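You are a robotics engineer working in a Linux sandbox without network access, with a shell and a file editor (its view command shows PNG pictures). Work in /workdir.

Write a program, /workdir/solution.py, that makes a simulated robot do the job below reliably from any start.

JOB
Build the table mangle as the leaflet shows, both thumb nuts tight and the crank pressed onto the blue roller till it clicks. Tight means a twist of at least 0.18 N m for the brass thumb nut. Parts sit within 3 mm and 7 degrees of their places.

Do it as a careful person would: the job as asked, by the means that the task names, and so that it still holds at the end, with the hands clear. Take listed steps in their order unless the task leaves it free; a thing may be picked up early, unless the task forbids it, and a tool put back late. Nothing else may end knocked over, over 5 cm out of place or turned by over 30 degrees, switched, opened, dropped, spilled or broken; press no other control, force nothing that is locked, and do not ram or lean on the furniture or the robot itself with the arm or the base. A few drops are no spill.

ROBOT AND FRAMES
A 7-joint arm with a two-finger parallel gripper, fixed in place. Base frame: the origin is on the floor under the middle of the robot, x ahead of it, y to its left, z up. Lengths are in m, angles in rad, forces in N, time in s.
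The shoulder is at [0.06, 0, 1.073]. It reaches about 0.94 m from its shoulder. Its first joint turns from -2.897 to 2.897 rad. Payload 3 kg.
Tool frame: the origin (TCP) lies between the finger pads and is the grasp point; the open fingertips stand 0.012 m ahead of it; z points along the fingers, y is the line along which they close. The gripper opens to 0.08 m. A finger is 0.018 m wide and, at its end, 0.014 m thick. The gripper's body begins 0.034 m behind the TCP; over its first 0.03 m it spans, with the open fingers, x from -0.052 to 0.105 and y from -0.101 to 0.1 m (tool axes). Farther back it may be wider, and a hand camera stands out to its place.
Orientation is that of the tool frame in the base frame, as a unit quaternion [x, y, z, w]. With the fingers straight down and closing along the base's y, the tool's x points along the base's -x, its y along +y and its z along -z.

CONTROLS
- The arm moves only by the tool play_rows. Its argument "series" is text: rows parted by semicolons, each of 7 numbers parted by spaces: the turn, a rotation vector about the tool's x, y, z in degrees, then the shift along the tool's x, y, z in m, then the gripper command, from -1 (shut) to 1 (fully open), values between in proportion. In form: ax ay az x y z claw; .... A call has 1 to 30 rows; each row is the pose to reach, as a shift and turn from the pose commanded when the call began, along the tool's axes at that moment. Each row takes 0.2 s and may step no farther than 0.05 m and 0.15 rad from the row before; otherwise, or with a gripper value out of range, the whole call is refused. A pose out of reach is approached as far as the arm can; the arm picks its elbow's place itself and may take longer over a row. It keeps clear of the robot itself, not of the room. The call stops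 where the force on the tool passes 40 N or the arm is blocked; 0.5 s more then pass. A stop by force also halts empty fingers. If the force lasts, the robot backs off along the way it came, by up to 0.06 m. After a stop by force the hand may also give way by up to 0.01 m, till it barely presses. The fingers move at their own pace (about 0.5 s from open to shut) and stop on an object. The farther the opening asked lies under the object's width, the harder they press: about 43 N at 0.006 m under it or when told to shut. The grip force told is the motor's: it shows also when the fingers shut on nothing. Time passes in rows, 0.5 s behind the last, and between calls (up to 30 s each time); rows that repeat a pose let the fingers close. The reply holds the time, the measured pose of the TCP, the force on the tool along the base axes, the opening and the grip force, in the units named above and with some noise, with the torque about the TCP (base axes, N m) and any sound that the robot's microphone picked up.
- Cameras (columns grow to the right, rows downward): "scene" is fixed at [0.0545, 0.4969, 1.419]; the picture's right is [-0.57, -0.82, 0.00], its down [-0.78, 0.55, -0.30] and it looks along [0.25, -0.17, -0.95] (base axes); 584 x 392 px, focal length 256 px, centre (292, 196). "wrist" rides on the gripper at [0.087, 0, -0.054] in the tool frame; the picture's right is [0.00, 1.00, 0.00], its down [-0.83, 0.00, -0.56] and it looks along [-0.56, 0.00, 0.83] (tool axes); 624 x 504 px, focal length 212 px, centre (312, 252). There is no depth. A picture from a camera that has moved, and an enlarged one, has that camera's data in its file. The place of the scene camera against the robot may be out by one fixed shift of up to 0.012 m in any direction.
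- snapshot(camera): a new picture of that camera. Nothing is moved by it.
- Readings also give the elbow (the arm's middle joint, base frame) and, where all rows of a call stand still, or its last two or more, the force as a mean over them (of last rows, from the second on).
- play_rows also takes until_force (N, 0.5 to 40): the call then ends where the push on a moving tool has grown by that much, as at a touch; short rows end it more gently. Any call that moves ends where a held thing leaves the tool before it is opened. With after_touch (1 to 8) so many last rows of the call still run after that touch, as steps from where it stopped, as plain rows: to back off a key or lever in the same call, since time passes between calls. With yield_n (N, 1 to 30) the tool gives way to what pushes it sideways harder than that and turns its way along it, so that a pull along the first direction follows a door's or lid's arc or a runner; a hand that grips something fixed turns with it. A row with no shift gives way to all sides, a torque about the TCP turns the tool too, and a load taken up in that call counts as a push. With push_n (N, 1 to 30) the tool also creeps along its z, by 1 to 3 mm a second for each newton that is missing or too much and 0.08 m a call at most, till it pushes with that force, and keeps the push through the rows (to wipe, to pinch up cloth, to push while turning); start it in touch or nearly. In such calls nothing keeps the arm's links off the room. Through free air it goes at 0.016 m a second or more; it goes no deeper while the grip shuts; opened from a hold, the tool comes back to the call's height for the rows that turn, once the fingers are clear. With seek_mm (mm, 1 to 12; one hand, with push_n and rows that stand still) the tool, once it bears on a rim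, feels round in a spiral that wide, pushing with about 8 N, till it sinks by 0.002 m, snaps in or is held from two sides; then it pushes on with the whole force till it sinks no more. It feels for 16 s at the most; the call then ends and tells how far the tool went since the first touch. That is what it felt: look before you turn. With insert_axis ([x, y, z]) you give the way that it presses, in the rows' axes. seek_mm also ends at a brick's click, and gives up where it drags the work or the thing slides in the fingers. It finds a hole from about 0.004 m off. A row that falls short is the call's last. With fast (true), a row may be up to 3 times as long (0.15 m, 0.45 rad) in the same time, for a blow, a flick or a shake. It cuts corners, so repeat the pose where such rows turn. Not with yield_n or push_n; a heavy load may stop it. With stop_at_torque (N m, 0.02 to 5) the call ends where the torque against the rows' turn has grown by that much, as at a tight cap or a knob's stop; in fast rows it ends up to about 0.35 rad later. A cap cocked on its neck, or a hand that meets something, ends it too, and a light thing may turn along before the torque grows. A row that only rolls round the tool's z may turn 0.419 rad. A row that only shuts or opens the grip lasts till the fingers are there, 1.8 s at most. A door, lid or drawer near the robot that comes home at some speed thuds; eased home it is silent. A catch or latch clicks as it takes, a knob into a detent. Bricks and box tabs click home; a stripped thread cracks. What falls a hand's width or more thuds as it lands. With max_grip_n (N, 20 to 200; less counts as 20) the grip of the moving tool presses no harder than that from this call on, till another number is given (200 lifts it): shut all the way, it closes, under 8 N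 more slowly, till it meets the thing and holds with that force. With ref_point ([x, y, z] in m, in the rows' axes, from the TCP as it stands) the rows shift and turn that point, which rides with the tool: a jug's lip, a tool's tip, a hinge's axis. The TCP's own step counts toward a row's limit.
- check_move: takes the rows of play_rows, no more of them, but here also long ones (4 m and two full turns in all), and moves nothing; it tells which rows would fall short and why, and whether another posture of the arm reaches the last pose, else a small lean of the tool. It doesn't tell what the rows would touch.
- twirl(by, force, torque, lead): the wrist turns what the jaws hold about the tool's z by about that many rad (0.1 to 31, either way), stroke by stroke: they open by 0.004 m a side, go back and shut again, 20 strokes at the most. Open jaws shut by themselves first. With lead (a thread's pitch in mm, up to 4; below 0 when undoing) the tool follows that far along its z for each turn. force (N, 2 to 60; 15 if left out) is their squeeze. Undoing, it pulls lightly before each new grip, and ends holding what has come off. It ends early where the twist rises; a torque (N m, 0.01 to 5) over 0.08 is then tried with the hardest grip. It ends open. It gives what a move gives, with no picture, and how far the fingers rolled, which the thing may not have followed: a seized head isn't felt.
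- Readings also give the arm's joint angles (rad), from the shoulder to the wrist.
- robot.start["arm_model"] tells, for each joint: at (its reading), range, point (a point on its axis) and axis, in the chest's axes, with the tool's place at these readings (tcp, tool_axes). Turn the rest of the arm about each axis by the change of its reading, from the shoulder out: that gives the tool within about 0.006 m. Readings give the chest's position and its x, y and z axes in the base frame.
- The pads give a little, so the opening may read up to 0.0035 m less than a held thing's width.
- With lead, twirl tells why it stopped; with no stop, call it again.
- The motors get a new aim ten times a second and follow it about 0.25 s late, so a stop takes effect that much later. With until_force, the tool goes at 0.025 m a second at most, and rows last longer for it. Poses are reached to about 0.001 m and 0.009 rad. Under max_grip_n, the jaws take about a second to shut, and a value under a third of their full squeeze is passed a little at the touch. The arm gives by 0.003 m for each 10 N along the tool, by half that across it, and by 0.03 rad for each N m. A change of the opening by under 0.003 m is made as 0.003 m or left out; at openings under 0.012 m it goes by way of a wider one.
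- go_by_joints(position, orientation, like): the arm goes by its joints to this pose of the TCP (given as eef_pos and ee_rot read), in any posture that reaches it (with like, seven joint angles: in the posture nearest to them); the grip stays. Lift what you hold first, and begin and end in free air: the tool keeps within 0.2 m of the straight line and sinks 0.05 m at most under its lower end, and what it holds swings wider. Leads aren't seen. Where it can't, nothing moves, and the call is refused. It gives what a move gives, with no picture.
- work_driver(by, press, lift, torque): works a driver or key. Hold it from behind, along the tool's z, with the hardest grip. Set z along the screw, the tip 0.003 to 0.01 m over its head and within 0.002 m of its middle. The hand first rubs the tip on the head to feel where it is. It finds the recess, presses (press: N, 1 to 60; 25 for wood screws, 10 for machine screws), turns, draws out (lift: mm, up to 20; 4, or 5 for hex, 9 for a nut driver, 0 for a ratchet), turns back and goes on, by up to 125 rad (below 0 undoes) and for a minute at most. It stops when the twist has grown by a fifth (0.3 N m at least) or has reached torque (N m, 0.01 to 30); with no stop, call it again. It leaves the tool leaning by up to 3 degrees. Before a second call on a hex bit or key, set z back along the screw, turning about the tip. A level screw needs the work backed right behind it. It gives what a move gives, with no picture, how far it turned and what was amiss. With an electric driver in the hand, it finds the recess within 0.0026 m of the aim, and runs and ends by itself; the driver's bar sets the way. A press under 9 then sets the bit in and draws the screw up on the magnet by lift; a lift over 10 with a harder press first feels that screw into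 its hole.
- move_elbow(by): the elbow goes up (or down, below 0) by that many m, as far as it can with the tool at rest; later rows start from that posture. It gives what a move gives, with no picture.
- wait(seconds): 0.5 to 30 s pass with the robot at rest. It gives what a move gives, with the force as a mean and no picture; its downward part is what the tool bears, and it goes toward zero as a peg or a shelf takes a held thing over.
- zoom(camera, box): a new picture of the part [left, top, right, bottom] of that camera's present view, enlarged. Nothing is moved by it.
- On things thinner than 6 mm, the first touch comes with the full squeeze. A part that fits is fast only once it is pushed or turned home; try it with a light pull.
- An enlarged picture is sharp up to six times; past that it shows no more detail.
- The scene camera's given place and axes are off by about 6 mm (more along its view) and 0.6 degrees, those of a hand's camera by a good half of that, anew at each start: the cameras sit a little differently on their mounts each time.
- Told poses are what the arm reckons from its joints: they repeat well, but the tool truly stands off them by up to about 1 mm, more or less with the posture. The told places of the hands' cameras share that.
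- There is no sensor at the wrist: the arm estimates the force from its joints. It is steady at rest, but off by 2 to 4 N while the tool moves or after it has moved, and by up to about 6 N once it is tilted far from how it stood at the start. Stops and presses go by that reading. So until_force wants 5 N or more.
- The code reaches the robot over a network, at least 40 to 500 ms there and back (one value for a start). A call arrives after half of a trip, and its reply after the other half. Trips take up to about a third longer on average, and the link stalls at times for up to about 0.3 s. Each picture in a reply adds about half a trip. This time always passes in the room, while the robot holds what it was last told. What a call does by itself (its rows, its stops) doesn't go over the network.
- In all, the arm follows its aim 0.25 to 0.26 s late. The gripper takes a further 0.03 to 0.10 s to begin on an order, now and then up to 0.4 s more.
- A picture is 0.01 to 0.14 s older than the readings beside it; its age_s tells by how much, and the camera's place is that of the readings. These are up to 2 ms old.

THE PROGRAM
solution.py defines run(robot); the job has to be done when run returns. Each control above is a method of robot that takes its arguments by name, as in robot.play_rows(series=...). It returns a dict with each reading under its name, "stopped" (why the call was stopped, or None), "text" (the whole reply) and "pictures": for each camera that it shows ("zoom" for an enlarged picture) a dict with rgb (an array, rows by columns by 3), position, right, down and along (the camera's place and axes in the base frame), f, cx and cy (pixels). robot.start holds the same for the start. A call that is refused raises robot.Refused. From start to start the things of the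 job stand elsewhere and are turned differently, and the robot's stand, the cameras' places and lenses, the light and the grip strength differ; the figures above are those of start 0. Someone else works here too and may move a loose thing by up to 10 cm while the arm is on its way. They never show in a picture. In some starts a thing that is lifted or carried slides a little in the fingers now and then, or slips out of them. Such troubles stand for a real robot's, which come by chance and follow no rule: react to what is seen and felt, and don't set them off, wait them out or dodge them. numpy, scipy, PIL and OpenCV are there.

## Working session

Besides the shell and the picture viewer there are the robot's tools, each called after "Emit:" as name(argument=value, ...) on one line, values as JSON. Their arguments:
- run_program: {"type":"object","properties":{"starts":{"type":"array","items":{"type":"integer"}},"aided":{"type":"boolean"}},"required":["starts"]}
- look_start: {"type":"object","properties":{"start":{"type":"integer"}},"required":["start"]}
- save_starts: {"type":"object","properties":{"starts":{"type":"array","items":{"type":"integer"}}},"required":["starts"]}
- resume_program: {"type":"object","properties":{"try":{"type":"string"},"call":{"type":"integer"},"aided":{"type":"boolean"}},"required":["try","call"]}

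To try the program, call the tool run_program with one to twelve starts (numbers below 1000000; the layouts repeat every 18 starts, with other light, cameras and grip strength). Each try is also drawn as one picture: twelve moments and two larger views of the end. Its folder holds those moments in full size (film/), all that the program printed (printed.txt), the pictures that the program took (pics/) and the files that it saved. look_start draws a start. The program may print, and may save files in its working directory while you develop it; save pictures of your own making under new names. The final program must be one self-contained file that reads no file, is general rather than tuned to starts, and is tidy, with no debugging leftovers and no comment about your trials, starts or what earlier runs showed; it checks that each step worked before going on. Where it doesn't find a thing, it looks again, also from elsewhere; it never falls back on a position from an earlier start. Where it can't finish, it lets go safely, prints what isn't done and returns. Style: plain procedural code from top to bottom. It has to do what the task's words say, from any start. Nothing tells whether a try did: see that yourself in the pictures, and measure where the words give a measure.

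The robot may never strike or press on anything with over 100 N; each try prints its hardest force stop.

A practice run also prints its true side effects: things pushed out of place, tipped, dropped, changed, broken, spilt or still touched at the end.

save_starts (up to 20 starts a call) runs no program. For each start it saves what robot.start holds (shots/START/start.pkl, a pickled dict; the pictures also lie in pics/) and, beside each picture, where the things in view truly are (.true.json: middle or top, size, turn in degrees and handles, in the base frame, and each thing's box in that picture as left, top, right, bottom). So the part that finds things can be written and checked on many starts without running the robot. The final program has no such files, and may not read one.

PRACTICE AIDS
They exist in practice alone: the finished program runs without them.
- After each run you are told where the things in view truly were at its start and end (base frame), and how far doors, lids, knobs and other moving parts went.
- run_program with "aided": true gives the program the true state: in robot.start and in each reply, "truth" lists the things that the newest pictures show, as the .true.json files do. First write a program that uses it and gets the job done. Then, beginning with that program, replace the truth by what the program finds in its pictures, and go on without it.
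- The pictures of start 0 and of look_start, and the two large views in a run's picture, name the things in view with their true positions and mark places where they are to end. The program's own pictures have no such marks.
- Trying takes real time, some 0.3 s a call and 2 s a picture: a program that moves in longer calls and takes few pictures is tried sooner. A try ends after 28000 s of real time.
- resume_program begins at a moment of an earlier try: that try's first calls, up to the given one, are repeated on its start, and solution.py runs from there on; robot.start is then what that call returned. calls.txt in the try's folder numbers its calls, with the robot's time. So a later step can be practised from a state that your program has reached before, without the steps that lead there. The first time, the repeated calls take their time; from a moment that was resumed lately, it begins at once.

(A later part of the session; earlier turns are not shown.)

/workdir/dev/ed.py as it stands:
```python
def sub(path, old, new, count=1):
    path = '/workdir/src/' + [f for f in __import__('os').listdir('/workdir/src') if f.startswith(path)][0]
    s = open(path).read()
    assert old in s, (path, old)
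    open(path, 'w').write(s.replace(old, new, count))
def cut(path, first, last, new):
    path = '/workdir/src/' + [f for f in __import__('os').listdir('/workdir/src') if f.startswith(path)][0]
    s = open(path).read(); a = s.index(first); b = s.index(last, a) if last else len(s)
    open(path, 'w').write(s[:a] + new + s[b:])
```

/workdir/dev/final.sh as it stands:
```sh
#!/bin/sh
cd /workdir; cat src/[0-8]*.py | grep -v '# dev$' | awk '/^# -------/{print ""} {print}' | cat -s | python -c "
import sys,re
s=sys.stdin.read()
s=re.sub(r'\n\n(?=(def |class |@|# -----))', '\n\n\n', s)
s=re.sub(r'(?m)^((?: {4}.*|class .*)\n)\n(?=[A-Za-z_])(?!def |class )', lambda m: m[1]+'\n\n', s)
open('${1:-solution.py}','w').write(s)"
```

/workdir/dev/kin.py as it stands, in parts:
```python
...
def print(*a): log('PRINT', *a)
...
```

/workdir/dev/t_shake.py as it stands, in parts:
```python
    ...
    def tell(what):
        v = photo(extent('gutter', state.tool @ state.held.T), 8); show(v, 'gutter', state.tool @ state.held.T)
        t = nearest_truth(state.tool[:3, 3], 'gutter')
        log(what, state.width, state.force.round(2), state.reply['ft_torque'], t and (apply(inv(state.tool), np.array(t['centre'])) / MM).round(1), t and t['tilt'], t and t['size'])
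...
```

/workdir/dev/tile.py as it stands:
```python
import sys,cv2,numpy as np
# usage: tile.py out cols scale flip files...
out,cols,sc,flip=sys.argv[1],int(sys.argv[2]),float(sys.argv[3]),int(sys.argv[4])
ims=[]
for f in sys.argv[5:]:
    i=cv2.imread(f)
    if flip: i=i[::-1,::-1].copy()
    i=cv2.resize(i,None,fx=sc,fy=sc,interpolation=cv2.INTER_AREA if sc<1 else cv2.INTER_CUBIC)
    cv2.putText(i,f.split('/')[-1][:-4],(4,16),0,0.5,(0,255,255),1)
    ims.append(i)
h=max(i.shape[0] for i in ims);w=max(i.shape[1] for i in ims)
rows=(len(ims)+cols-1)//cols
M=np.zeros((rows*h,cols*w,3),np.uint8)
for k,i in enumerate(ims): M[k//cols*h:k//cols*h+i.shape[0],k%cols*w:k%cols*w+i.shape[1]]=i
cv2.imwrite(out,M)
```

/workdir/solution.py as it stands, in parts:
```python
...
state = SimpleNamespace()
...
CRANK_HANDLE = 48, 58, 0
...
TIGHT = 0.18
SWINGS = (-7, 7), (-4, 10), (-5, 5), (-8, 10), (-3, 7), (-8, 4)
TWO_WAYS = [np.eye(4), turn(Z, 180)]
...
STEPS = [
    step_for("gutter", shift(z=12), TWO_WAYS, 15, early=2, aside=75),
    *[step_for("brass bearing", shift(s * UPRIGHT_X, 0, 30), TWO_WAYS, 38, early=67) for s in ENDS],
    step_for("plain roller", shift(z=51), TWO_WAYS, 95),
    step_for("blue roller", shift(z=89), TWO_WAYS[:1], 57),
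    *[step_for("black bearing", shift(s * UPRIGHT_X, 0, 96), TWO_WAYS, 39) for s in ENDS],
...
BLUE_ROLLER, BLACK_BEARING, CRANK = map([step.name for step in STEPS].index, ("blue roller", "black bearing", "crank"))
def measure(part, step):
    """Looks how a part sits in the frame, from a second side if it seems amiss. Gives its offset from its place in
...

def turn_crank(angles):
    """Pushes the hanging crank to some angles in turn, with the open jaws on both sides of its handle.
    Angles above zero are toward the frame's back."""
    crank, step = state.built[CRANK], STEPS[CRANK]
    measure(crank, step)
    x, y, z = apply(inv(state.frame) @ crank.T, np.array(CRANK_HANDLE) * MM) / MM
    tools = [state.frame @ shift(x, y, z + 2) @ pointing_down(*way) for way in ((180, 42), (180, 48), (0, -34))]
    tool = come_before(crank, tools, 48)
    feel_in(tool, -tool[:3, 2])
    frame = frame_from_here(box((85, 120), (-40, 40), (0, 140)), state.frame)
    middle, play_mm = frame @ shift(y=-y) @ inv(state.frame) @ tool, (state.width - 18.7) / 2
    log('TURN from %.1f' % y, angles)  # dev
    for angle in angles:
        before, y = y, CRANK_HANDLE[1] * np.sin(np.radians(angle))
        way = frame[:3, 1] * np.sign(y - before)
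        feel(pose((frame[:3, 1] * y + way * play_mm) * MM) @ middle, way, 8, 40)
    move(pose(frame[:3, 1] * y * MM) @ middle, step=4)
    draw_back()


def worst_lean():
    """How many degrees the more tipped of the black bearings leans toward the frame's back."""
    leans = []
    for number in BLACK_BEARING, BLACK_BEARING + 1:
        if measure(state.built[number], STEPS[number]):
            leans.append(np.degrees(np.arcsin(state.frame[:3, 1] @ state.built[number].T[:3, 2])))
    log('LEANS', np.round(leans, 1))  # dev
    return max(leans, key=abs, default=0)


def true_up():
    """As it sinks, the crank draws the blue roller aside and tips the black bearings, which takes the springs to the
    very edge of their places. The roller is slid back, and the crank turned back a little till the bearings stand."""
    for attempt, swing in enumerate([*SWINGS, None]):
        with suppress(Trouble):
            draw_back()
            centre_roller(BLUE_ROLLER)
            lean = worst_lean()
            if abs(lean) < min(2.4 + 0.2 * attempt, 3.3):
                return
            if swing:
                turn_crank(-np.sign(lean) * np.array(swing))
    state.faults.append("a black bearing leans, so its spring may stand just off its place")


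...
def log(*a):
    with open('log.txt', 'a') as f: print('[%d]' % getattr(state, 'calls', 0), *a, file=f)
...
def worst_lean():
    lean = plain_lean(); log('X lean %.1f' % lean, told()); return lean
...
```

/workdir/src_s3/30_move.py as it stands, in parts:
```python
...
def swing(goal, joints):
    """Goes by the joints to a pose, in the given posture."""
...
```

```bash
cd /workdir; cp -r src src_s21; python - <<'EOF'
exec(open('/workdir/dev/ed.py').read())
sub('80', "SWINGS = (-7, 7), (-4, 10), (-5, 5), (-8, 10), (-3, 7), (-8, 4)", "SWINGS = (-7, 7), (-4, 10), (-5, 5), (-8, 10), (-3, 7), (-8, 4), (-7, 7), (-4, 10)\nNUDGE = -2, 4")
sub('80', '''def turn_crank(angles):
    """Pushes the hanging crank to some angles in turn, with the open jaws on both sides of its handle.
    Angles above zero are toward the frame's back."""''', '''def turn_crank(angles, from_here=False):
    """Pushes the hanging crank to some angles in turn, with the open jaws on both sides of its handle.
    They count toward the frame's back, from straight down or from about where the crank stands."""''')
sub('80', "    for angle in angles:\n        before, y = y, CRANK_HANDLE[1]", "    for angle in angles + from_here * np.clip(np.degrees(y / CRANK_HANDLE[1]), -6, 6):\n        before, y = y, CRANK_HANDLE[1]")
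sub('80', '''def worst_lean():
    """How many degrees the more tipped of the black bearings leans toward the frame's back."""
    leans = []
    for number in BLACK_BEARING, BLACK_BEARING + 1:
        if measure(state.built[number], STEPS[number]):
            leans.append(np.degrees(np.arcsin(state.frame[:3, 1] @ state.built[number].T[:3, 2])))
    log('LEANS', np.round(leans, 1))  # dev
    return max(leans, key=abs, default=0)
''', '''def tipped_by(number):
    """How many degrees a step's bearing leans toward the frame's back; nought where the picture does not tell."""
    if not measure(state.built[number], STEPS[number]):
        return 0
    return np.degrees(np.arcsin(state.frame[:3, 1] @ state.built[number].T[:3, 2]))
''')
sub('80', '''the crank turned back a little till the bearings stand."""''', '''the crank turned back a little till the bearings stand:
    the far one follows a nudge, the one at the crank takes a longer swing."""''')
sub('80', '''            lean = worst_lean()
            if abs(lean) < min(2.4 + 0.2 * attempt, 3.3):
                return
            if swing:
                turn_crank(-np.sign(lean) * np.array(swing))
''', '''            far, near = tipped_by(BLACK_BEARING), tipped_by(BLACK_BEARING + 1)
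            log('LEANS', np.round([far, near], 1))  # dev
            limit = min(2.4 + 0.2 * attempt, 3.3)
            if max(abs(far), abs(near)) < limit:
                return
            if swing and abs(near) < limit:
                turn_crank(-np.sign(far) * np.array(NUDGE), from_here=True)
            elif swing:
                turn_crank(-np.sign(near) * np.array(swing))
''')
EOF
sh dev/final.sh; python dev/lint.py solution.py; python -c "
import solution as s, numpy as np
print(s.CRANK_HANDLE, [ (s.STEPS[n].name, (s.STEPS[n].place[:3,3]*1000).round(1)) for n in (s.BLACK_BEARING, s.BLACK_BEARING+1, s.CRANK)])
print(-np.sign(-4.)*np.array(s.NUDGE) + True*np.clip(np.degrees(-9/s.CRANK_HANDLE[1]),-6,6))"; grep -nE "worst_lean|log\(|truth|# dev|open\(" solution.py; cp solution.py final_v2.py
```

```text
unused top ['run']
{}
(48, 58, 0) [('black bearing', array([-100.,    0.,   96.])), ('black bearing', array([100.,   0.,  96.])), ('crank', array([124.5,   0. ,  89. ]))]
[-8. -2.]
895:    flat = np.log(sample(view.soft, project(view, apply(state.board, grid * MM))) + 25)
```

Emit:
run_program(starts=[198,199,200,201,202,203])

```text
start 198: the program ran to its end; ended at 2223 s after 944 calls; force stops 0; side effects: none; picture: runs/063_start198/film.png
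truly, at the start (base frame, m): table mangle frame middle [0.483, 0.525, 0.808], turned -45.0 degrees; mangle gutter middle [0.407, 0.332, 0.737], turned -172.0 degrees; plain roller middle [0.721, 0.318, 0.748], turned -133.0 degrees; drive roller middle [0.676, 0.257, 0.748], turned -137.0 degrees; brass bearing middle [0.231, 0.585, 0.736], turned 159.0 degrees; black bearing middle [0.153, 0.683, 0.745], turned 179.0 degrees; coil spring middle [0.325, 0.608, 0.741], turned -45.0 degrees; brass bearing middle [0.226, 0.409, 0.736], turned 44.0 degrees; black bearing middle [0.124, 0.734, 0.741], turned 31.0 degrees; coil spring middle [0.081, 0.653, 0.741], turned 24.0 degrees; mangle top bar middle [0.298, 0.759, 0.742], turned -39.0 degrees; feed shelf middle [0.148, 0.559, 0.757], turned -45.0 degrees; brass thumb nut middle [0.069, 0.711, 0.73], turned 50.0 degrees; brass thumb nut middle [0.302, 0.552, 0.737], turned -6.0 degrees; black roller crank middle [0.508, 0.134, 0.74], turned -172.0 degrees
truly, at the end (base frame, m): table mangle frame middle [0.483, 0.525, 0.808], turned -45.0 degrees; mangle gutter middle [0.489, 0.533, 0.749], turned 135.0 degrees; plain roller middle [0.489, 0.531, 0.78], turned 45.0 degrees; drive roller middle [0.497, 0.524, 0.818], turned -135.0 degrees; brass bearing middle [0.56, 0.461, 0.766], turned 134.0 degrees; black bearing middle [0.419, 0.602, 0.837], turned 135.0 degrees; brass bearing middle [0.419, 0.603, 0.766], turned -45.0 degrees; black bearing middle [0.56, 0.462, 0.837], turned -45.0 degrees; mangle top bar middle [0.489, 0.532, 0.876], turned -45.0 degrees; feed shelf middle [0.452, 0.495, 0.769], turned 135.0 degrees; brass thumb nut middle [0.546, 0.447, 0.879], turned -72.0 degrees; brass thumb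 nut middle [0.433, 0.617, 0.879], turned -36.0 degrees; black roller crank middle [0.596, 0.418, 0.79], turned -135.0 degrees; grey work board middle [0.431, 0.431, 0.732], turned -45.0 degrees
Trying again: the brass bearing is no longer where it was.
Trying again: the feed shelf has slipped out of the fingers.
Trying again: the spring has slipped out of the fingers.
Not done: a black bearing leans, so its spring may stand just off its place.

start 199: the program ran to its end; ended at 1562 s after 689 calls; force stops 0; side effects: none; picture: runs/063_start199/film.png
truly, at the start (base frame, m): table mangle frame middle [0.518, 0.49, 0.808], turned -45.0 degrees; mangle gutter middle [0.458, 0.24, 0.737], turned 46.0 degrees; plain roller middle [0.757, 0.283, 0.748], turned -133.0 degrees; drive roller middle [0.712, 0.222, 0.748], turned -136.0 degrees; brass bearing middle [0.272, 0.624, 0.736], turned -20.0 degrees; black bearing middle [0.371, 0.503, 0.741], turned 81.0 degrees; coil spring middle [0.361, 0.573, 0.741], turned -45.0 degrees; brass bearing middle [0.218, 0.682, 0.736], turned -105.0 degrees; black bearing middle [0.345, 0.373, 0.741], turned 20.0 degrees; coil spring middle [0.154, 0.588, 0.741], turned 74.0 degrees; mangle top bar middle [0.346, 0.693, 0.742], turned -45.0 degrees; feed shelf middle [0.221, 0.47, 0.757], turned 172.0 degrees; brass thumb nut middle [0.103, 0.545, 0.737], turned -159.0 degrees; brass thumb nut middle [0.176, 0.723, 0.737], turned 80.0 degrees; black roller crank middle [0.3, 0.319, 0.735], turned 143.0 degrees
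truly, at the end (base frame, m): table mangle frame middle [0.518, 0.49, 0.808], turned -45.0 degrees; mangle gutter middle [0.524, 0.497, 0.749], turned -45.0 degrees; plain roller middle [0.525, 0.497, 0.78], turned 45.0 degrees; drive roller middle [0.533, 0.489, 0.818], turned -135.0 degrees; brass bearing middle [0.454, 0.567, 0.766], turned 134.0 degrees; black bearing middle [0.595, 0.426, 0.837], turned 135.0 degrees; brass bearing middle [0.596, 0.425, 0.766], turned -45.0 degrees; black bearing middle [0.454, 0.566, 0.837], turned -45.0 degrees; mangle top bar middle [0.525, 0.496, 0.876], turned 135.0 degrees; feed shelf middle [0.488, 0.459, 0.769], turned 135.0 degrees; brass thumb nut middle [0.468, 0.581, 0.879], turned 99.0 degrees; brass thumb nut middle [0.581, 0.412, 0.879], turned 4.0 degrees; black roller crank middle [0.637, 0.389, 0.79], turned 45.0 degrees; grey work board middle [0.467, 0.396, 0.732], turned -45.0 degrees; mangle leaflet middle [0.649, 0.627, 0.853], turned -45.0 degrees
Trying again: the top bar is no longer where it was.
The mangle is built.

start 200: the program ran to its end; ended at 1548 s after 732 calls; force stops 0; side effects: none; picture: runs/063_start200/film.png
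truly, at the start (base frame, m): table mangle frame middle [0.613, 0.03, 0.808], turned -90.0 degrees; mangle gutter middle [0.453, 0.087, 0.737], turned 82.0 degrees; plain roller middle [0.635, -0.285, 0.748], turned -178.0 degrees; drive roller middle [0.56, -0.296, 0.748], turned 178.0 degrees; brass bearing middle [0.363, 0.004, 0.736], turned 67.0 degrees; black bearing middle [0.325, 0.349, 0.736], turned 176.0 degrees; coil spring middle [0.56, 0.2, 0.741], turned -90.0 degrees; brass bearing middle [0.466, 0.297, 0.736], turned 45.0 degrees; black bearing middle [0.462, 0.423, 0.741], turned 167.0 degrees; coil spring middle [0.468, 0.242, 0.741], turned 78.0 degrees; mangle top bar middle [0.635, 0.295, 0.742], turned -90.0 degrees; feed shelf middle [0.4, 0.29, 0.757], turned -90.0 degrees; brass thumb nut middle [0.327, 0.304, 0.73], turned 99.0 degrees; brass thumb nut middle [0.545, 0.427, 0.737], turned -25.0 degrees; black roller crank middle [0.49, -0.094, 0.739], turned 7.0 degrees; grey work board middle [0.51, 0.0, 0.732], turned -90.0 degrees
truly, at the end (base frame, m): table mangle frame middle [0.613, 0.03, 0.808], turned -90.0 degrees; mangle gutter middle [0.622, 0.029, 0.749], turned 90.0 degrees; plain roller middle [0.622, 0.029, 0.78], turned 0.0 degrees; drive roller middle [0.622, 0.019, 0.818], turned -180.0 degrees; brass bearing middle [0.622, 0.13, 0.766], turned -90.0 degrees; black bearing middle [0.621, -0.07, 0.837], turned 90.0 degrees; black bearing middle [0.622, 0.129, 0.837], turned 90.0 degrees; mangle top bar middle [0.623, 0.029, 0.876], turned 90.0 degrees; feed shelf middle [0.57, 0.029, 0.769], turned 90.0 degrees; brass thumb nut middle [0.602, -0.07, 0.879], turned 43.0 degrees; brass thumb nut middle [0.642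, 0.13, 0.879], turned -78.0 degrees; black roller crank middle [0.626, -0.126, 0.79], turned 0.0 degrees; grey work board middle [0.51, 0.0, 0.732], turned -90.0 degrees
The mangle is built.

start 201: the program ran to its end; ended at 2106 s after 907 calls; force stops 0; side effects: none; picture: runs/063_start201/film.png
truly, at the start (base frame, m): table mangle frame middle [0.491, 0.515, 0.808], turned -44.0 degrees; mangle gutter middle [0.352, 0.359, 0.737], turned 11.0 degrees; plain roller middle [0.731, 0.31, 0.748], turned -132.0 degrees; drive roller middle [0.687, 0.248, 0.748], turned -136.0 degrees; brass bearing middle [0.287, 0.526, 0.736], turned -123.0 degrees; black bearing middle [0.288, 0.452, 0.741], turned 23.0 degrees; coil spring middle [0.332, 0.596, 0.741], turned -44.0 degrees; brass bearing middle [0.268, 0.6, 0.736], turned -3.0 degrees; black bearing middle [0.164, 0.458, 0.741], turned 76.0 degrees; coil spring middle [0.231, 0.545, 0.741], turned 175.0 degrees; mangle top bar middle [0.316, 0.716, 0.742], turned -44.0 degrees; feed shelf middle [0.095, 0.562, 0.757], turned 157.0 degrees; brass thumb nut middle [0.149, 0.667, 0.737], turned -179.0 degrees; brass thumb nut middle [0.153, 0.731, 0.737], turned -170.0 degrees; black roller crank middle [0.611, 0.23, 0.739], turned -56.0 degrees; grey work board middle [0.44, 0.42, 0.732], turned -44.0 degrees
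truly, at the end (base frame, m): table mangle frame middle [0.491, 0.514, 0.808], turned -44.0 degrees; mangle gutter middle [0.497, 0.521, 0.749], turned -45.0 degrees; plain roller middle [0.497, 0.521, 0.78], turned -134.0 degrees; drive roller middle [0.505, 0.513, 0.818], turned -134.0 degrees; brass bearing middle [0.425, 0.591, 0.766], turned 135.0 degrees; black bearing middle [0.426, 0.59, 0.837], turned -44.0 degrees; brass bearing middle [0.569, 0.45, 0.766], turned -44.0 degrees; black bearing middle [0.568, 0.452, 0.837], turned 136.0 degrees; mangle top bar middle [0.497, 0.52, 0.876], turned 136.0 degrees; feed shelf middle [0.461, 0.483, 0.769], turned -44.0 degrees; brass thumb nut middle [0.44, 0.605, 0.879], turned 13.0 degrees; brass thumb nut middle [0.555, 0.437, 0.879], turned 173.0 degrees; black roller crank middle [0.609, 0.412, 0.79], turned 46.0 degrees; grey work board middle [0.44, 0.42, 0.732], turned -44.0 degrees; mangle leaflet middle [0.725, 0.569, 0.853], turned -49.0 degrees
Trying again: the black bearing has slipped out of the fingers.
The mangle is built.

start 202: the program ran to its end; ended at 1512 s after 677 calls; force stops 0; side effects: none; picture: runs/063_start202/film.png
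truly, at the start (base frame, m): table mangle frame middle [0.342, 0.525, 0.808], turned -45.0 degrees; mangle gutter middle [0.219, 0.403, 0.737], turned -45.0 degrees; plain roller middle [0.58, 0.318, 0.748], turned -133.0 degrees; drive roller middle [0.535, 0.257, 0.748], turned -137.0 degrees; brass bearing middle [0.168, 0.317, 0.736], turned -53.0 degrees; black bearing middle [-0.046, 0.552, 0.741], turned 113.0 degrees; coil spring middle [0.184, 0.608, 0.741], turned -45.0 degrees; brass bearing middle [0.134, 0.525, 0.736], turned -39.0 degrees; black bearing middle [-0.068, 0.694, 0.741], turned 109.0 degrees; coil spring middle [0.003, 0.479, 0.741], turned 11.0 degrees; mangle top bar middle [0.17, 0.728, 0.742], turned -45.0 degrees; feed shelf middle [0.1, 0.415, 0.757], turned -36.0 degrees; brass thumb nut middle [0.054, 0.563, 0.737], turned -52.0 degrees; brass thumb nut middle [-0.057, 0.616, 0.737], turned -64.0 degrees; black roller crank middle [0.448, 0.264, 0.739], turned 146.0 degrees
truly, at the end (base frame, m): table mangle frame middle [0.341, 0.525, 0.808], turned -45.0 degrees; mangle gutter middle [0.348, 0.531, 0.749], turned 136.0 degrees; plain roller middle [0.348, 0.532, 0.78], turned 45.0 degrees; drive roller middle [0.355, 0.524, 0.818], turned -135.0 degrees; brass bearing middle [0.276, 0.603, 0.766], turned 135.0 degrees; black bearing middle [0.277, 0.601, 0.837], turned 135.0 degrees; brass bearing middle [0.419, 0.46, 0.766], turned -45.0 degrees; black bearing middle [0.418, 0.461, 0.837], turned 135.0 degrees; mangle top bar middle [0.348, 0.531, 0.876], turned -45.0 degrees; feed shelf middle [0.311, 0.495, 0.769], turned -45.0 degrees; brass thumb nut middle [0.291, 0.616, 0.879], turned -111.0 degrees; brass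 thumb nut middle [0.404, 0.447, 0.879], turned -91.0 degrees; black roller crank middle [0.46, 0.424, 0.79], turned 45.0 degrees; grey work board middle [0.29, 0.431, 0.732], turned -45.0 degrees
The mangle is built.

start 203: the program ran to its end; ended at 1884 s after 861 calls; force stops 0; side effects: none; picture: runs/063_start203/film.png
truly, at the start (base frame, m): table mangle frame middle [0.491, 0.517, 0.808], turned -45.0 degrees; mangle gutter middle [0.418, 0.294, 0.737], turned 16.0 degrees; plain roller middle [0.728, 0.308, 0.748], turned -134.0 degrees; drive roller middle [0.683, 0.247, 0.748], turned -137.0 degrees; brass bearing middle [0.206, 0.446, 0.736], turned 26.0 degrees; black bearing middle [0.134, 0.469, 0.736], turned -106.0 degrees; coil spring middle [0.333, 0.6, 0.741], turned -45.0 degrees; brass bearing middle [0.28, 0.488, 0.736], turned -155.0 degrees; black bearing middle [0.068, 0.54, 0.738], turned 178.0 degrees; coil spring middle [0.118, 0.721, 0.741], turned 150.0 degrees; mangle top bar middle [0.32, 0.721, 0.742], turned -45.0 degrees; feed shelf middle [0.1, 0.61, 0.757], turned -52.0 degrees; brass thumb nut middle [0.26, 0.609, 0.737], turned -25.0 degrees; brass thumb nut middle [0.27, 0.67, 0.737], turned 22.0 degrees; black roller crank middle [0.58, 0.145, 0.739], turned -169.0 degrees; grey work board middle [0.439, 0.423, 0.732], turned -45.0 degrees
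truly, at the end (base frame, m): table mangle frame middle [0.491, 0.517, 0.808], turned -45.0 degrees; mangle gutter middle [0.496, 0.524, 0.749], turned -46.0 degrees; plain roller middle [0.497, 0.523, 0.78], turned 45.0 degrees; drive roller middle [0.505, 0.514, 0.818], turned -136.0 degrees; black bearing middle [0.567, 0.452, 0.837], turned -45.0 degrees; black bearing middle [0.428, 0.594, 0.837], turned 135.0 degrees; coil spring middle [0.567, 0.454, 0.851], turned 146.0 degrees; mangle top bar middle [0.497, 0.523, 0.876], turned 135.0 degrees; feed shelf middle [0.46, 0.487, 0.769], turned 135.0 degrees; brass thumb nut middle [0.441, 0.608, 0.879], turned -56.0 degrees; brass thumb nut middle [0.553, 0.438, 0.879], turned -6.0 degrees; black roller crank middle [0.605, 0.409, 0.79], turned -136.0 degrees; grey work board middle [0.439, 0.423, 0.732], turned -45.0 degrees; mangle leaflet middle [0.672, 0.607, 0.853], turned -43.0 degrees
Trying again: the hand has no room to put the plain roller in as it holds it.
Trying again: the hand has no room to put the plain roller in as it holds it.
Trying again: the crank has slipped out of the fingers.
Trying again: the feed shelf does not lie in the hand as it should.
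The mangle is built.
```

```bash
cd /workdir; cmp solution.py final_v2.py && echo "solution.py = final_v2.py"; for s in 198 199 200 201 202 203; do echo "$s: $(tail -1 runs/063_start$s/printed.txt)"; done; for s in 186 187 188 189; do echo "$s: $(cat runs/060_start$s/printed.txt | tr '\n' ' ')"; done; python dev/tile.py dev/t.png 2 0.6 0 runs/063_start198/film.png runs/063_start203/film.png; python -c "
from PIL import Image; print(Image.open('/workdir/runs/063_start198/film.png').size)"
```

```text
solution.py = final_v2.py
198: Not done: a black bearing leans, so its spring may stand just off its place.
199: The mangle is built.
200: The mangle is built.
201: The mangle is built.
202: The mangle is built.
203: The mangle is built.
186: Trying again: the black bearing did not go in. Trying again: the black bearing did not go in. Trying again: the hand has no room to put the feed shelf in as it holds it. The mangle is built. 
187: The mangle is built. 
188: Trying again: the top bar has slipped out of the fingers. Trying again: the thumb nut has slipped out of the fingers. Trying again: the thumb nut has slipped out of the fingers. Trying again: the feed shelf did not go in. Trying again: the feed shelf has slipped out of the fingers. The mangle is built. 
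189: The mangle is built. 
(1280, 1000)
```

View /workdir/dev/t.png

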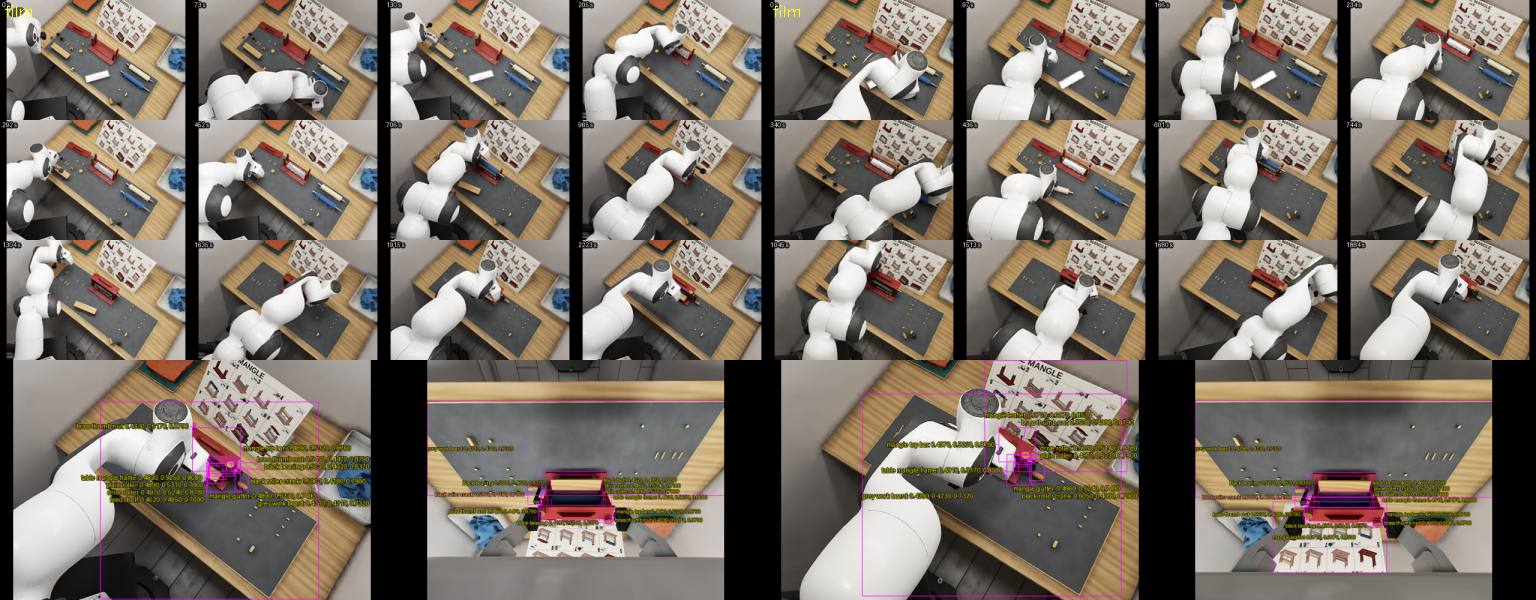

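```bash
cd /workdir; ls dev | tr '\n' ' '; echo; tail -3 runs/063_start198/calls.txt | cut -c1-250; ls runs/063_start198 | head; ls runs/063_start198/pics | tail -4; sed -n '/^def measure/,/^def /p' src/*.py
```

```text
M7.npy a1.py a2.py bar1.py build.sh cal cal2.py cal3.py col1.py devlib.py ed.py ends fh1.py final.sh gu1.py gu2.py gu3.py ih.py k1.py k2.py k3.py k4.py k5.py kin.py kins.sh lay.py lg.sh lib0.py light.py lint.py m_fing.py m_frame.py m_parts.py m_scene0.png m_scene1.png mc mc_drop.py mc_push.py meas.py mont.py nu1.py nu2.py o1.py o2.py o3.py o_c11.py o_cal.py o_close.py o_dbg.py o_gut.py o_gut2.py o_gut3.py o_gut4.py o_gut5.py o_head.py o_leaf.py o_leaf2.py o_m.py o_mask.py o_pd.py o_peg.py o_spots.py o_sur.py o_wall.py o_way.py off.py rect.py reg.py reg2.py resume.sh rp.sh sh.py sh1.py sh2.py sh3.py sh4.py side2.py sp1.py sp2.py sp3.py sp4.py sp5.py sp_data.py t.png t2.png t_aided.py t_collect.py t_probe.py t_rock.py t_rock2.py t_shake.py t_shelf.py t_x.py tile.py x_side.py 
942 2219.2 s play_rows
943 2219.5 s zoom
944 2222.6 s play_rows
calls.txt
film
film.png
pics
printed.txt
solution.py
996_zoom.json
996_zoom.png
998_zoom.json
998_zoom.png
def measure_frame(rough):
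    facing = heading(state.shoulder - rough[:3, 3])
    front = heading(-rough[:, 1])
    front += 180 * (np.cos(np.radians(front - facing)) < 0)
    frame_views, pad_views = [], []
    for side in 0, -70, 70:
        tool = pose(rough[:3, 3]) @ turn(Z, front) @ shift(15, 1.6 * side, 290) @ pointing_down(side)
        if not in_reach(tool):
            return False
        glide(tool)
        frame_views.append(photo(apply(rough, FRAME["corners"]), 8 if side else 22))
        if side:
            set_opening(70 if side < 0 else 30)
            pad_views.append(photo(apply(state.tool, hand_shapes(round(state.width))[0]["corners"]), 8))
            state.opening = FULL_OPENING
        else:
            guesses = [raised(rough, z) @ shift(y=-9) @ turn(Z, half + yaw) @ shift(y=9)
                       for z in range(-36, 37, 9) for half in (0, 180) for yaw in range(-6, 7, 2)]
            guesses = [T for _, T in search(ROUGH_FRAME, guesses, frame_views[0], 2, 30, 4)]
            rough, share, _ = best_fit(FRAME, guesses, frame_views, trust(20, (1, 1, 5)), (6, 4, 3, 2, 1.5))
            if share < 0.6:
                return False
    state.frame = rough
    return calibrate(frame_views, pad_views) > 0.5


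def find_leaflet(view):
def measure(part, step):
    """Looks how a part sits in the frame, from a second side if it seems amiss. Gives its offset from its place in
    the frame's millimetres and how many degrees it is askew, or None where it does not show there."""
    views, found = [None], None
    for _ in range(2):
        views = look_at(centre_of(part), radius_of(part.name) + (22 if part.name in SMALL else 0), part, views[0])
        if not views:
            break
        frame, share = frame_in(views, (4, 3, 2, 1.5, 1, 0.7))
        if share < 0.3 or distance(frame @ step.place, state.frame @ step.place)[0] > 2.5:
            log('frame in doubt %.2f' % share, g6(frame @ step.place, state.frame @ step.place))  # dev
            follow_frame()
            frame, share = frame_in(views, (4, 3, 2, 1.5, 1, 0.7))
        seen = frame @ inv(state.frame)
        screens = [(SHAPES[other.name], seen @ other.T) for other in state.built if other is not part]
        screens.append((FRAME, frame))
        guesses, belief = [seen @ part.T, frame @ step.place], trust(2, 3)
        if part.name == "crank":
            guesses = [frame @ step.place @ turn(X, angle) for angle in range(-180, 1, 10)]
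        elif part.name.endswith("roller"):
            guesses = [frame @ shift(x) @ step.place for x in (-3, 0, 3)]
        elif part.name == "gutter":
            belief = trust((2, 2, 0.3), (0.5, 0.5, 3))
        elif part.name == "spring":
            guesses, belief = [frame @ shift(z=z) @ step.place for z in (0, 10)], trust((2, 2, 0.03), 3)
        shape, reaches = SHAPES[part.name], (3, 2, 1.5, 1, 0.7, 0.5)
        T, share, _ = best_fit(shape, guesses, views, belief, reaches, screens)
        if share < 0.65 and part.name in ("top bar", "feed shelf"):
            caught = [raised(frame @ step.place, z) @ turn(Z, yaw) @ turn(Y, pitch)
                      for z in (0, 6, 10, 14, 18) for yaw in range(-6, 7, 2) for pitch in range(-6, 7, 2)]
            caught = [slid for _, slid in search(shape, caught, views[0], 1.5, 10, 12)]
            T, share, _ = best_fit(shape, [T] + caught, views, belief, reaches, screens)
        built_log(part, step, inv(frame) @ T, share, views, T, frame)  # dev
        if share > (0.45 if part.name in ("spring", "crank") else 0.56):
            part.T, found = inv(seen) @ T, offset_of(inv(frame) @ T, step)
            if sits_well(found, 2.8):
                break
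    return found


def offset_of(T, step):
```

Emit:
run_program(starts=[204,205,206,207,208,209])

```text
start 204: the program ran to its end; ended at 1818 s after 859 calls; force stops 0; side effects: none; picture: runs/064_start204/film.png
truly, at the start (base frame, m): table mangle frame middle [0.412, 0.596, 0.808], turned -45.0 degrees; mangle gutter middle [0.257, 0.457, 0.737], turned 38.0 degrees; plain roller middle [0.651, 0.389, 0.748], turned -133.0 degrees; drive roller middle [0.606, 0.328, 0.748], turned -136.0 degrees; brass bearing middle [0.274, 0.605, 0.736], turned 61.0 degrees; black bearing middle [0.146, 0.522, 0.741], turned -64.0 degrees; coil spring middle [0.238, 0.687, 0.741], turned -147.0 degrees; brass bearing middle [0.127, 0.779, 0.736], turned -117.0 degrees; black bearing middle [0.226, 0.557, 0.741], turned 176.0 degrees; coil spring middle [0.124, 0.558, 0.741], turned 122.0 degrees; mangle top bar middle [0.24, 0.799, 0.742], turned -45.0 degrees; feed shelf middle [0.025, 0.699, 0.757], turned 143.0 degrees; brass thumb nut middle [0.04, 0.564, 0.73], turned -69.0 degrees; brass thumb nut middle [-0.016, 0.65, 0.737], turned -161.0 degrees; black roller crank middle [0.446, 0.327, 0.739], turned -70.0 degrees
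truly, at the end (base frame, m): table mangle frame middle [0.412, 0.596, 0.808], turned -45.0 degrees; mangle gutter middle [0.419, 0.603, 0.749], turned -45.0 degrees; plain roller middle [0.419, 0.602, 0.78], turned 45.0 degrees; drive roller middle [0.426, 0.595, 0.818], turned -135.0 degrees; brass bearing middle [0.348, 0.673, 0.766], turned 135.0 degrees; black bearing middle [0.488, 0.532, 0.837], turned -45.0 degrees; brass bearing middle [0.49, 0.532, 0.766], turned -45.0 degrees; black bearing middle [0.349, 0.673, 0.837], turned 135.0 degrees; mangle top bar middle [0.419, 0.602, 0.876], turned -45.0 degrees; feed shelf middle [0.382, 0.566, 0.769], turned -45.0 degrees; brass thumb nut middle [0.475, 0.518, 0.879], turned 128.0 degrees; brass thumb nut middle [0.362, 0.687, 0.879], turned 128.0 degrees; black roller crank middle [0.527, 0.492, 0.79], turned -135.0 degrees; grey work board middle [0.361, 0.502, 0.732], turned -45.0 degrees
Not done: a black bearing leans, so its spring may stand just off its place.

start 205: the program ran to its end; ended at 1634 s after 783 calls; force stops 0; side effects: none; picture: runs/064_start205/film.png
truly, at the start (base frame, m): table mangle frame middle [0.663, -0.001, 0.808], turned -91.0 degrees; mangle gutter middle [0.49, 0.002, 0.737], turned -91.0 degrees; plain roller middle [0.68, -0.316, 0.748], turned -179.0 degrees; drive roller middle [0.605, -0.327, 0.748], turned 177.0 degrees; brass bearing middle [0.489, 0.314, 0.736], turned -149.0 degrees; black bearing middle [0.573, 0.303, 0.741], turned -174.0 degrees; coil spring middle [0.613, 0.17, 0.741], turned -91.0 degrees; brass bearing middle [0.416, -0.032, 0.736], turned 89.0 degrees; black bearing middle [0.527, 0.134, 0.741],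 turned 66.0 degrees; mangle top bar middle [0.731, 0.244, 0.742], turned -91.0 degrees; feed shelf middle [0.496, 0.232, 0.757], turned 179.0 degrees; brass thumb nut middle [0.614, 0.367, 0.737], turned 87.0 degrees; brass thumb nut middle [0.415, 0.105, 0.737], turned -57.0 degrees; black roller crank middle [0.477, -0.264, 0.739], turned -3.0 degrees; grey work board middle [0.559, -0.029, 0.732], turned -91.0 degrees
truly, at the end (base frame, m): table mangle frame middle [0.662, -0.001, 0.808], turned -91.0 degrees; mangle gutter middle [0.671, -0.001, 0.749], turned -91.0 degrees; plain roller middle [0.671, -0.001, 0.78], turned -1.0 degrees; drive roller middle [0.671, -0.013, 0.818], turned 179.0 degrees; black bearing middle [0.668, -0.101, 0.837], turned -91.0 degrees; brass bearing middle [0.673, 0.099, 0.766], turned 89.0 degrees; black bearing middle [0.673, 0.098, 0.837], turned 89.0 degrees; mangle top bar middle [0.671, -0.002, 0.876], turned 89.0 degrees; feed shelf middle [0.619, -0.001, 0.769], turned 89.0 degrees; brass thumb nut middle [0.649, -0.101, 0.879], turned 65.0 degrees; brass thumb nut middle [0.693, 0.098, 0.879], turned -91.0 degrees; black roller crank middle [0.671, -0.158, 0.79], turned -1.0 degrees; grey work board middle [0.56, -0.029, 0.732], turned -91.0 degrees
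Trying again: the black bearing has slipped out of the fingers.
The mangle is built.

start 206: the program ran to its end; ended at 1642 s after 767 calls; force stops 0; side effects: none; picture: runs/064_start206/film.png
truly, at the start (base frame, m): table mangle frame middle [0.483, 0.455, 0.808], turned -45.0 degrees; mangle gutter middle [0.406, 0.206, 0.737], turned -55.0 degrees; plain roller middle [0.721, 0.247, 0.748], turned -133.0 degrees; drive roller middle [0.676, 0.186, 0.748], turned -136.0 degrees; brass bearing middle [0.07, 0.486, 0.736], turned 142.0 degrees; black bearing middle [0.319, 0.306, 0.741], turned -63.0 degrees; coil spring middle [0.325, 0.537, 0.741], turned -45.0 degrees; brass bearing middle [0.243, 0.421, 0.736], turned 52.0 degrees; black bearing middle [0.119, 0.414, 0.736], turned 74.0 degrees; coil spring middle [0.341, 0.426, 0.741], turned 114.0 degrees; mangle top bar middle [0.319, 0.726, 0.741], turned 105.0 degrees; feed shelf middle [0.148, 0.488, 0.757], turned -45.0 degrees; brass thumb nut middle [0.059, 0.571, 0.737], turned -128.0 degrees; brass thumb nut middle [0.221, 0.648, 0.737], turned 66.0 degrees; black roller crank middle [0.496, 0.059, 0.735], turned 146.0 degrees
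truly, at the end (base frame, m): table mangle frame middle [0.483, 0.455, 0.808], turned -45.0 degrees; mangle gutter middle [0.489, 0.461, 0.749], turned -45.0 degrees; plain roller middle [0.49, 0.461, 0.78], turned 45.0 degrees; drive roller middle [0.498, 0.453, 0.818], turned -135.0 degrees; brass bearing middle [0.561, 0.39, 0.766], turned -45.0 degrees; black bearing middle [0.419, 0.531, 0.837], turned -45.0 degrees; brass bearing middle [0.418, 0.533, 0.766], turned -45.0 degrees; black bearing middle [0.559, 0.391, 0.837], turned -45.0 degrees; mangle top bar middle [0.489, 0.462, 0.876], turned -45.0 degrees; feed shelf middle [0.452, 0.424, 0.769], turned -45.0 degrees; brass thumb nut middle [0.546, 0.376, 0.879], turned -151.0 degrees; brass thumb nut middle [0.433, 0.546, 0.879], turned 38.0 degrees; black roller crank middle [0.604, 0.355, 0.79], turned 45.0 degrees; grey work board middle [0.431, 0.361, 0.732], turned -45.0 degrees; mangle leaflet middle [0.685, 0.554, 0.853], turned -52.0 degrees
Trying again: the fingers met something on their way in.
Trying again: the fingers met something on their way in.
Trying again: the fingers met something on their way in.
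Trying again: the fingers met something on their way in.
The mangle is built.

start 207: the program ran to its end; ended at 1857 s after 792 calls; force stops 0; side effects: none; picture: runs/064_start207/film.png
truly, at the start (base frame, m): table mangle frame middle [0.521, 0.412, 0.808], turned -44.0 degrees; mangle gutter middle [0.4, 0.289, 0.737], turned -44.0 degrees; plain roller middle [0.762, 0.207, 0.748], turned -133.0 degrees; drive roller middle [0.717, 0.146, 0.748], turned -136.0 degrees; brass bearing middle [0.366, 0.237, 0.736], turned 31.0 degrees; black bearing middle [0.201, 0.682, 0.739], turned 91.0 degrees; coil spring middle [0.363, 0.494, 0.741], turned -44.0 degrees; brass bearing middle [0.247, 0.461, 0.736], turned -63.0 degrees; black bearing middle [0.174, 0.518, 0.741], turned -43.0 degrees; coil spring middle [0.269, 0.589, 0.741], turned 98.0 degrees; mangle top bar middle [0.348, 0.614, 0.742], turned -44.0 degrees; feed shelf middle [0.129, 0.471, 0.757], turned -35.0 degrees; brass thumb nut middle [0.124, 0.589, 0.737], turned -46.0 degrees; brass thumb nut middle [0.385, 0.391, 0.737], turned 89.0 degrees; black roller crank middle [0.577, 0.222, 0.739], turned 135.0 degrees
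truly, at the end (base frame, m): table mangle frame middle [0.521, 0.413, 0.808], turned -44.0 degrees; mangle gutter middle [0.527, 0.42, 0.749], turned -45.0 degrees; plain roller middle [0.527, 0.42, 0.78], turned -135.0 degrees; drive roller middle [0.536, 0.411, 0.818], turned -134.0 degrees; brass bearing middle [0.455, 0.489, 0.766], turned -44.0 degrees; black bearing middle [0.598, 0.349, 0.837], turned 136.0 degrees; brass bearing middle [0.599, 0.348, 0.766], turned -44.0 degrees; black bearing middle [0.456, 0.488, 0.837], turned -44.0 degrees; mangle top bar middle [0.527, 0.42, 0.876], turned 136.0 degrees; feed shelf middle [0.491, 0.382, 0.769], turned 135.0 degrees; brass thumb nut middle [0.585, 0.335, 0.879], turned -118.0 degrees; brass thumb nut middle [0.47, 0.503, 0.879], turned 44.0 degrees; black roller crank middle [0.641, 0.312, 0.79], turned 46.0 degrees; grey work board middle [0.471, 0.318, 0.732], turned -44.0 degrees; mangle leaflet middle [0.673, 0.566, 0.853], turned -52.0 degrees
Trying again: the spring has slipped out of the fingers.
Trying again: the top bar has slipped out of the fingers.
The mangle is built.

start 208: the program ran to its end; ended at 2038 s after 915 calls; force stops 0; side effects: none; picture: runs/064_start208/film.png
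truly, at the start (base frame, m): table mangle frame middle [0.49, 0.52, 0.808], turned -46.0 degrees; mangle gutter middle [0.443, 0.246, 0.737], turned -32.0 degrees; plain roller middle [0.725, 0.309, 0.748], turned -134.0 degrees; drive roller middle [0.679, 0.249, 0.748], turned -138.0 degrees; brass bearing middle [0.226, 0.584, 0.736], turned -69.0 degrees; black bearing middle [0.294, 0.59, 0.741], turned 31.0 degrees; coil spring middle [0.334, 0.605, 0.741], turned -46.0 degrees; brass bearing middle [0.134, 0.667, 0.736], turned -31.0 degrees; black bearing middle [0.052, 0.544, 0.732], turned 54.0 degrees; coil spring middle [0.377, 0.474, 0.741], turned 9.0 degrees; mangle top bar middle [0.331, 0.707, 0.742], turned 125.0 degrees; feed shelf middle [0.156, 0.558, 0.757], turned -46.0 degrees; brass thumb nut middle [0.23, 0.453, 0.737], turned 138.0 degrees; brass thumb nut middle [0.357, 0.515, 0.737], turned -76.0 degrees; black roller crank middle [0.498, 0.337, 0.739], turned -123.0 degrees; grey work board middle [0.437, 0.427, 0.732], turned -46.0 degrees
truly, at the end (base frame, m): table mangle frame middle [0.49, 0.52, 0.808], turned -46.0 degrees; mangle gutter middle [0.497, 0.526, 0.749], turned -46.0 degrees; plain roller middle [0.496, 0.527, 0.78], turned -136.0 degrees; drive roller middle [0.505, 0.518, 0.818], turned 44.0 degrees; brass bearing middle [0.426, 0.598, 0.766], turned 134.0 degrees; black bearing middle [0.428, 0.598, 0.837], turned -46.0 degrees; brass bearing middle [0.566, 0.454, 0.766], turned -46.0 degrees; black bearing middle [0.565, 0.455, 0.837], turned 134.0 degrees; mangle top bar middle [0.497, 0.527, 0.876], turned -46.0 degrees; feed shelf middle [0.459, 0.49, 0.769], turned -46.0 degrees; brass thumb nut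 middle [0.552, 0.441, 0.879], turned -6.0 degrees; brass thumb nut middle [0.441, 0.612, 0.879], turned -122.0 degrees; black roller crank middle [0.607, 0.416, 0.79], turned 44.0 degrees; grey work board middle [0.437, 0.427, 0.732], turned -46.0 degrees; mangle leaflet middle [0.647, 0.687, 0.853], turned -39.0 degrees
Trying again: the hand has no room to put the plain roller in as it holds it.
Trying again: the hand has no room to put the plain roller in as it holds it.
Trying again: the thumb nut has slipped out of the fingers.
Trying again: the crank has slipped out of the fingers.
Not done: the crank may not sit in its place.

start 209: the program ran to its end; ended at 1575 s after 720 calls; force stops 0; side effects: none; picture: runs/064_start209/film.png
truly, at the start (base frame, m): table mangle frame middle [0.411, -0.459, 0.808], turned -135.0 degrees; mangle gutter middle [0.187, -0.447, 0.737], turned 72.0 degrees; plain roller middle [0.203, -0.696, 0.748], turned 136.0 degrees; drive roller middle [0.142, -0.651, 0.748], turned 133.0 degrees; brass bearing middle [0.233, -0.232, 0.732], turned 60.0 degrees; black bearing middle [0.562, -0.056, 0.741], turned -135.0 degrees; coil spring middle [0.495, -0.301, 0.741], turned -135.0 degrees; brass bearing middle [0.486, -0.171, 0.736], turned 36.0 degrees; black bearing middle [0.695, -0.148, 0.738], turned 104.0 degrees; coil spring middle [0.443, -0.019, 0.728], turned 46.0 degrees; mangle top bar middle [0.615, -0.288, 0.742], turned -135.0 degrees; feed shelf middle [0.414, -0.15, 0.757], turned 47.0 degrees; brass thumb nut middle [0.514, -0.133, 0.737], turned 172.0 degrees; brass thumb nut middle [0.434, -0.27, 0.737], turned 142.0 degrees; black roller crank middle [0.047, -0.629,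 0.739], turned -32.0 degrees; grey work board middle [0.318, -0.407, 0.732], turned -135.0 degrees
truly, at the end (base frame, m): table mangle frame middle [0.412, -0.459, 0.808], turned -135.0 degrees; mangle gutter middle [0.419, -0.465, 0.749], turned 45.0 degrees; plain roller middle [0.419, -0.465, 0.78], turned 135.0 degrees; drive roller middle [0.41, -0.473, 0.818], turned 135.0 degrees; brass bearing middle [0.347, -0.536, 0.766], turned 45.0 degrees; black bearing middle [0.489, -0.395, 0.837], turned -135.0 degrees; brass bearing middle [0.49, -0.394, 0.766], turned -136.0 degrees; black bearing middle [0.347, -0.535, 0.837], turned 45.0 degrees; coil spring middle [0.347, -0.533, 0.851], turned -34.0 degrees; mangle top bar middle [0.419, -0.466, 0.876], turned -135.0 degrees; feed shelf middle [0.381, -0.428, 0.769], turned -135.0 degrees; brass thumb nut middle [0.333, -0.521, 0.879], turned -105.0 degrees; brass thumb nut middle [0.503, -0.409, 0.879], turned -173.0 degrees; black roller crank middle [0.31, -0.578, 0.79], turned -45.0 degrees; grey work board middle [0.318, -0.407, 0.732], turned -135.0 degrees; mangle leaflet middle [0.523, -0.626, 0.853], turned -137.0 degrees
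The mangle is built.
```

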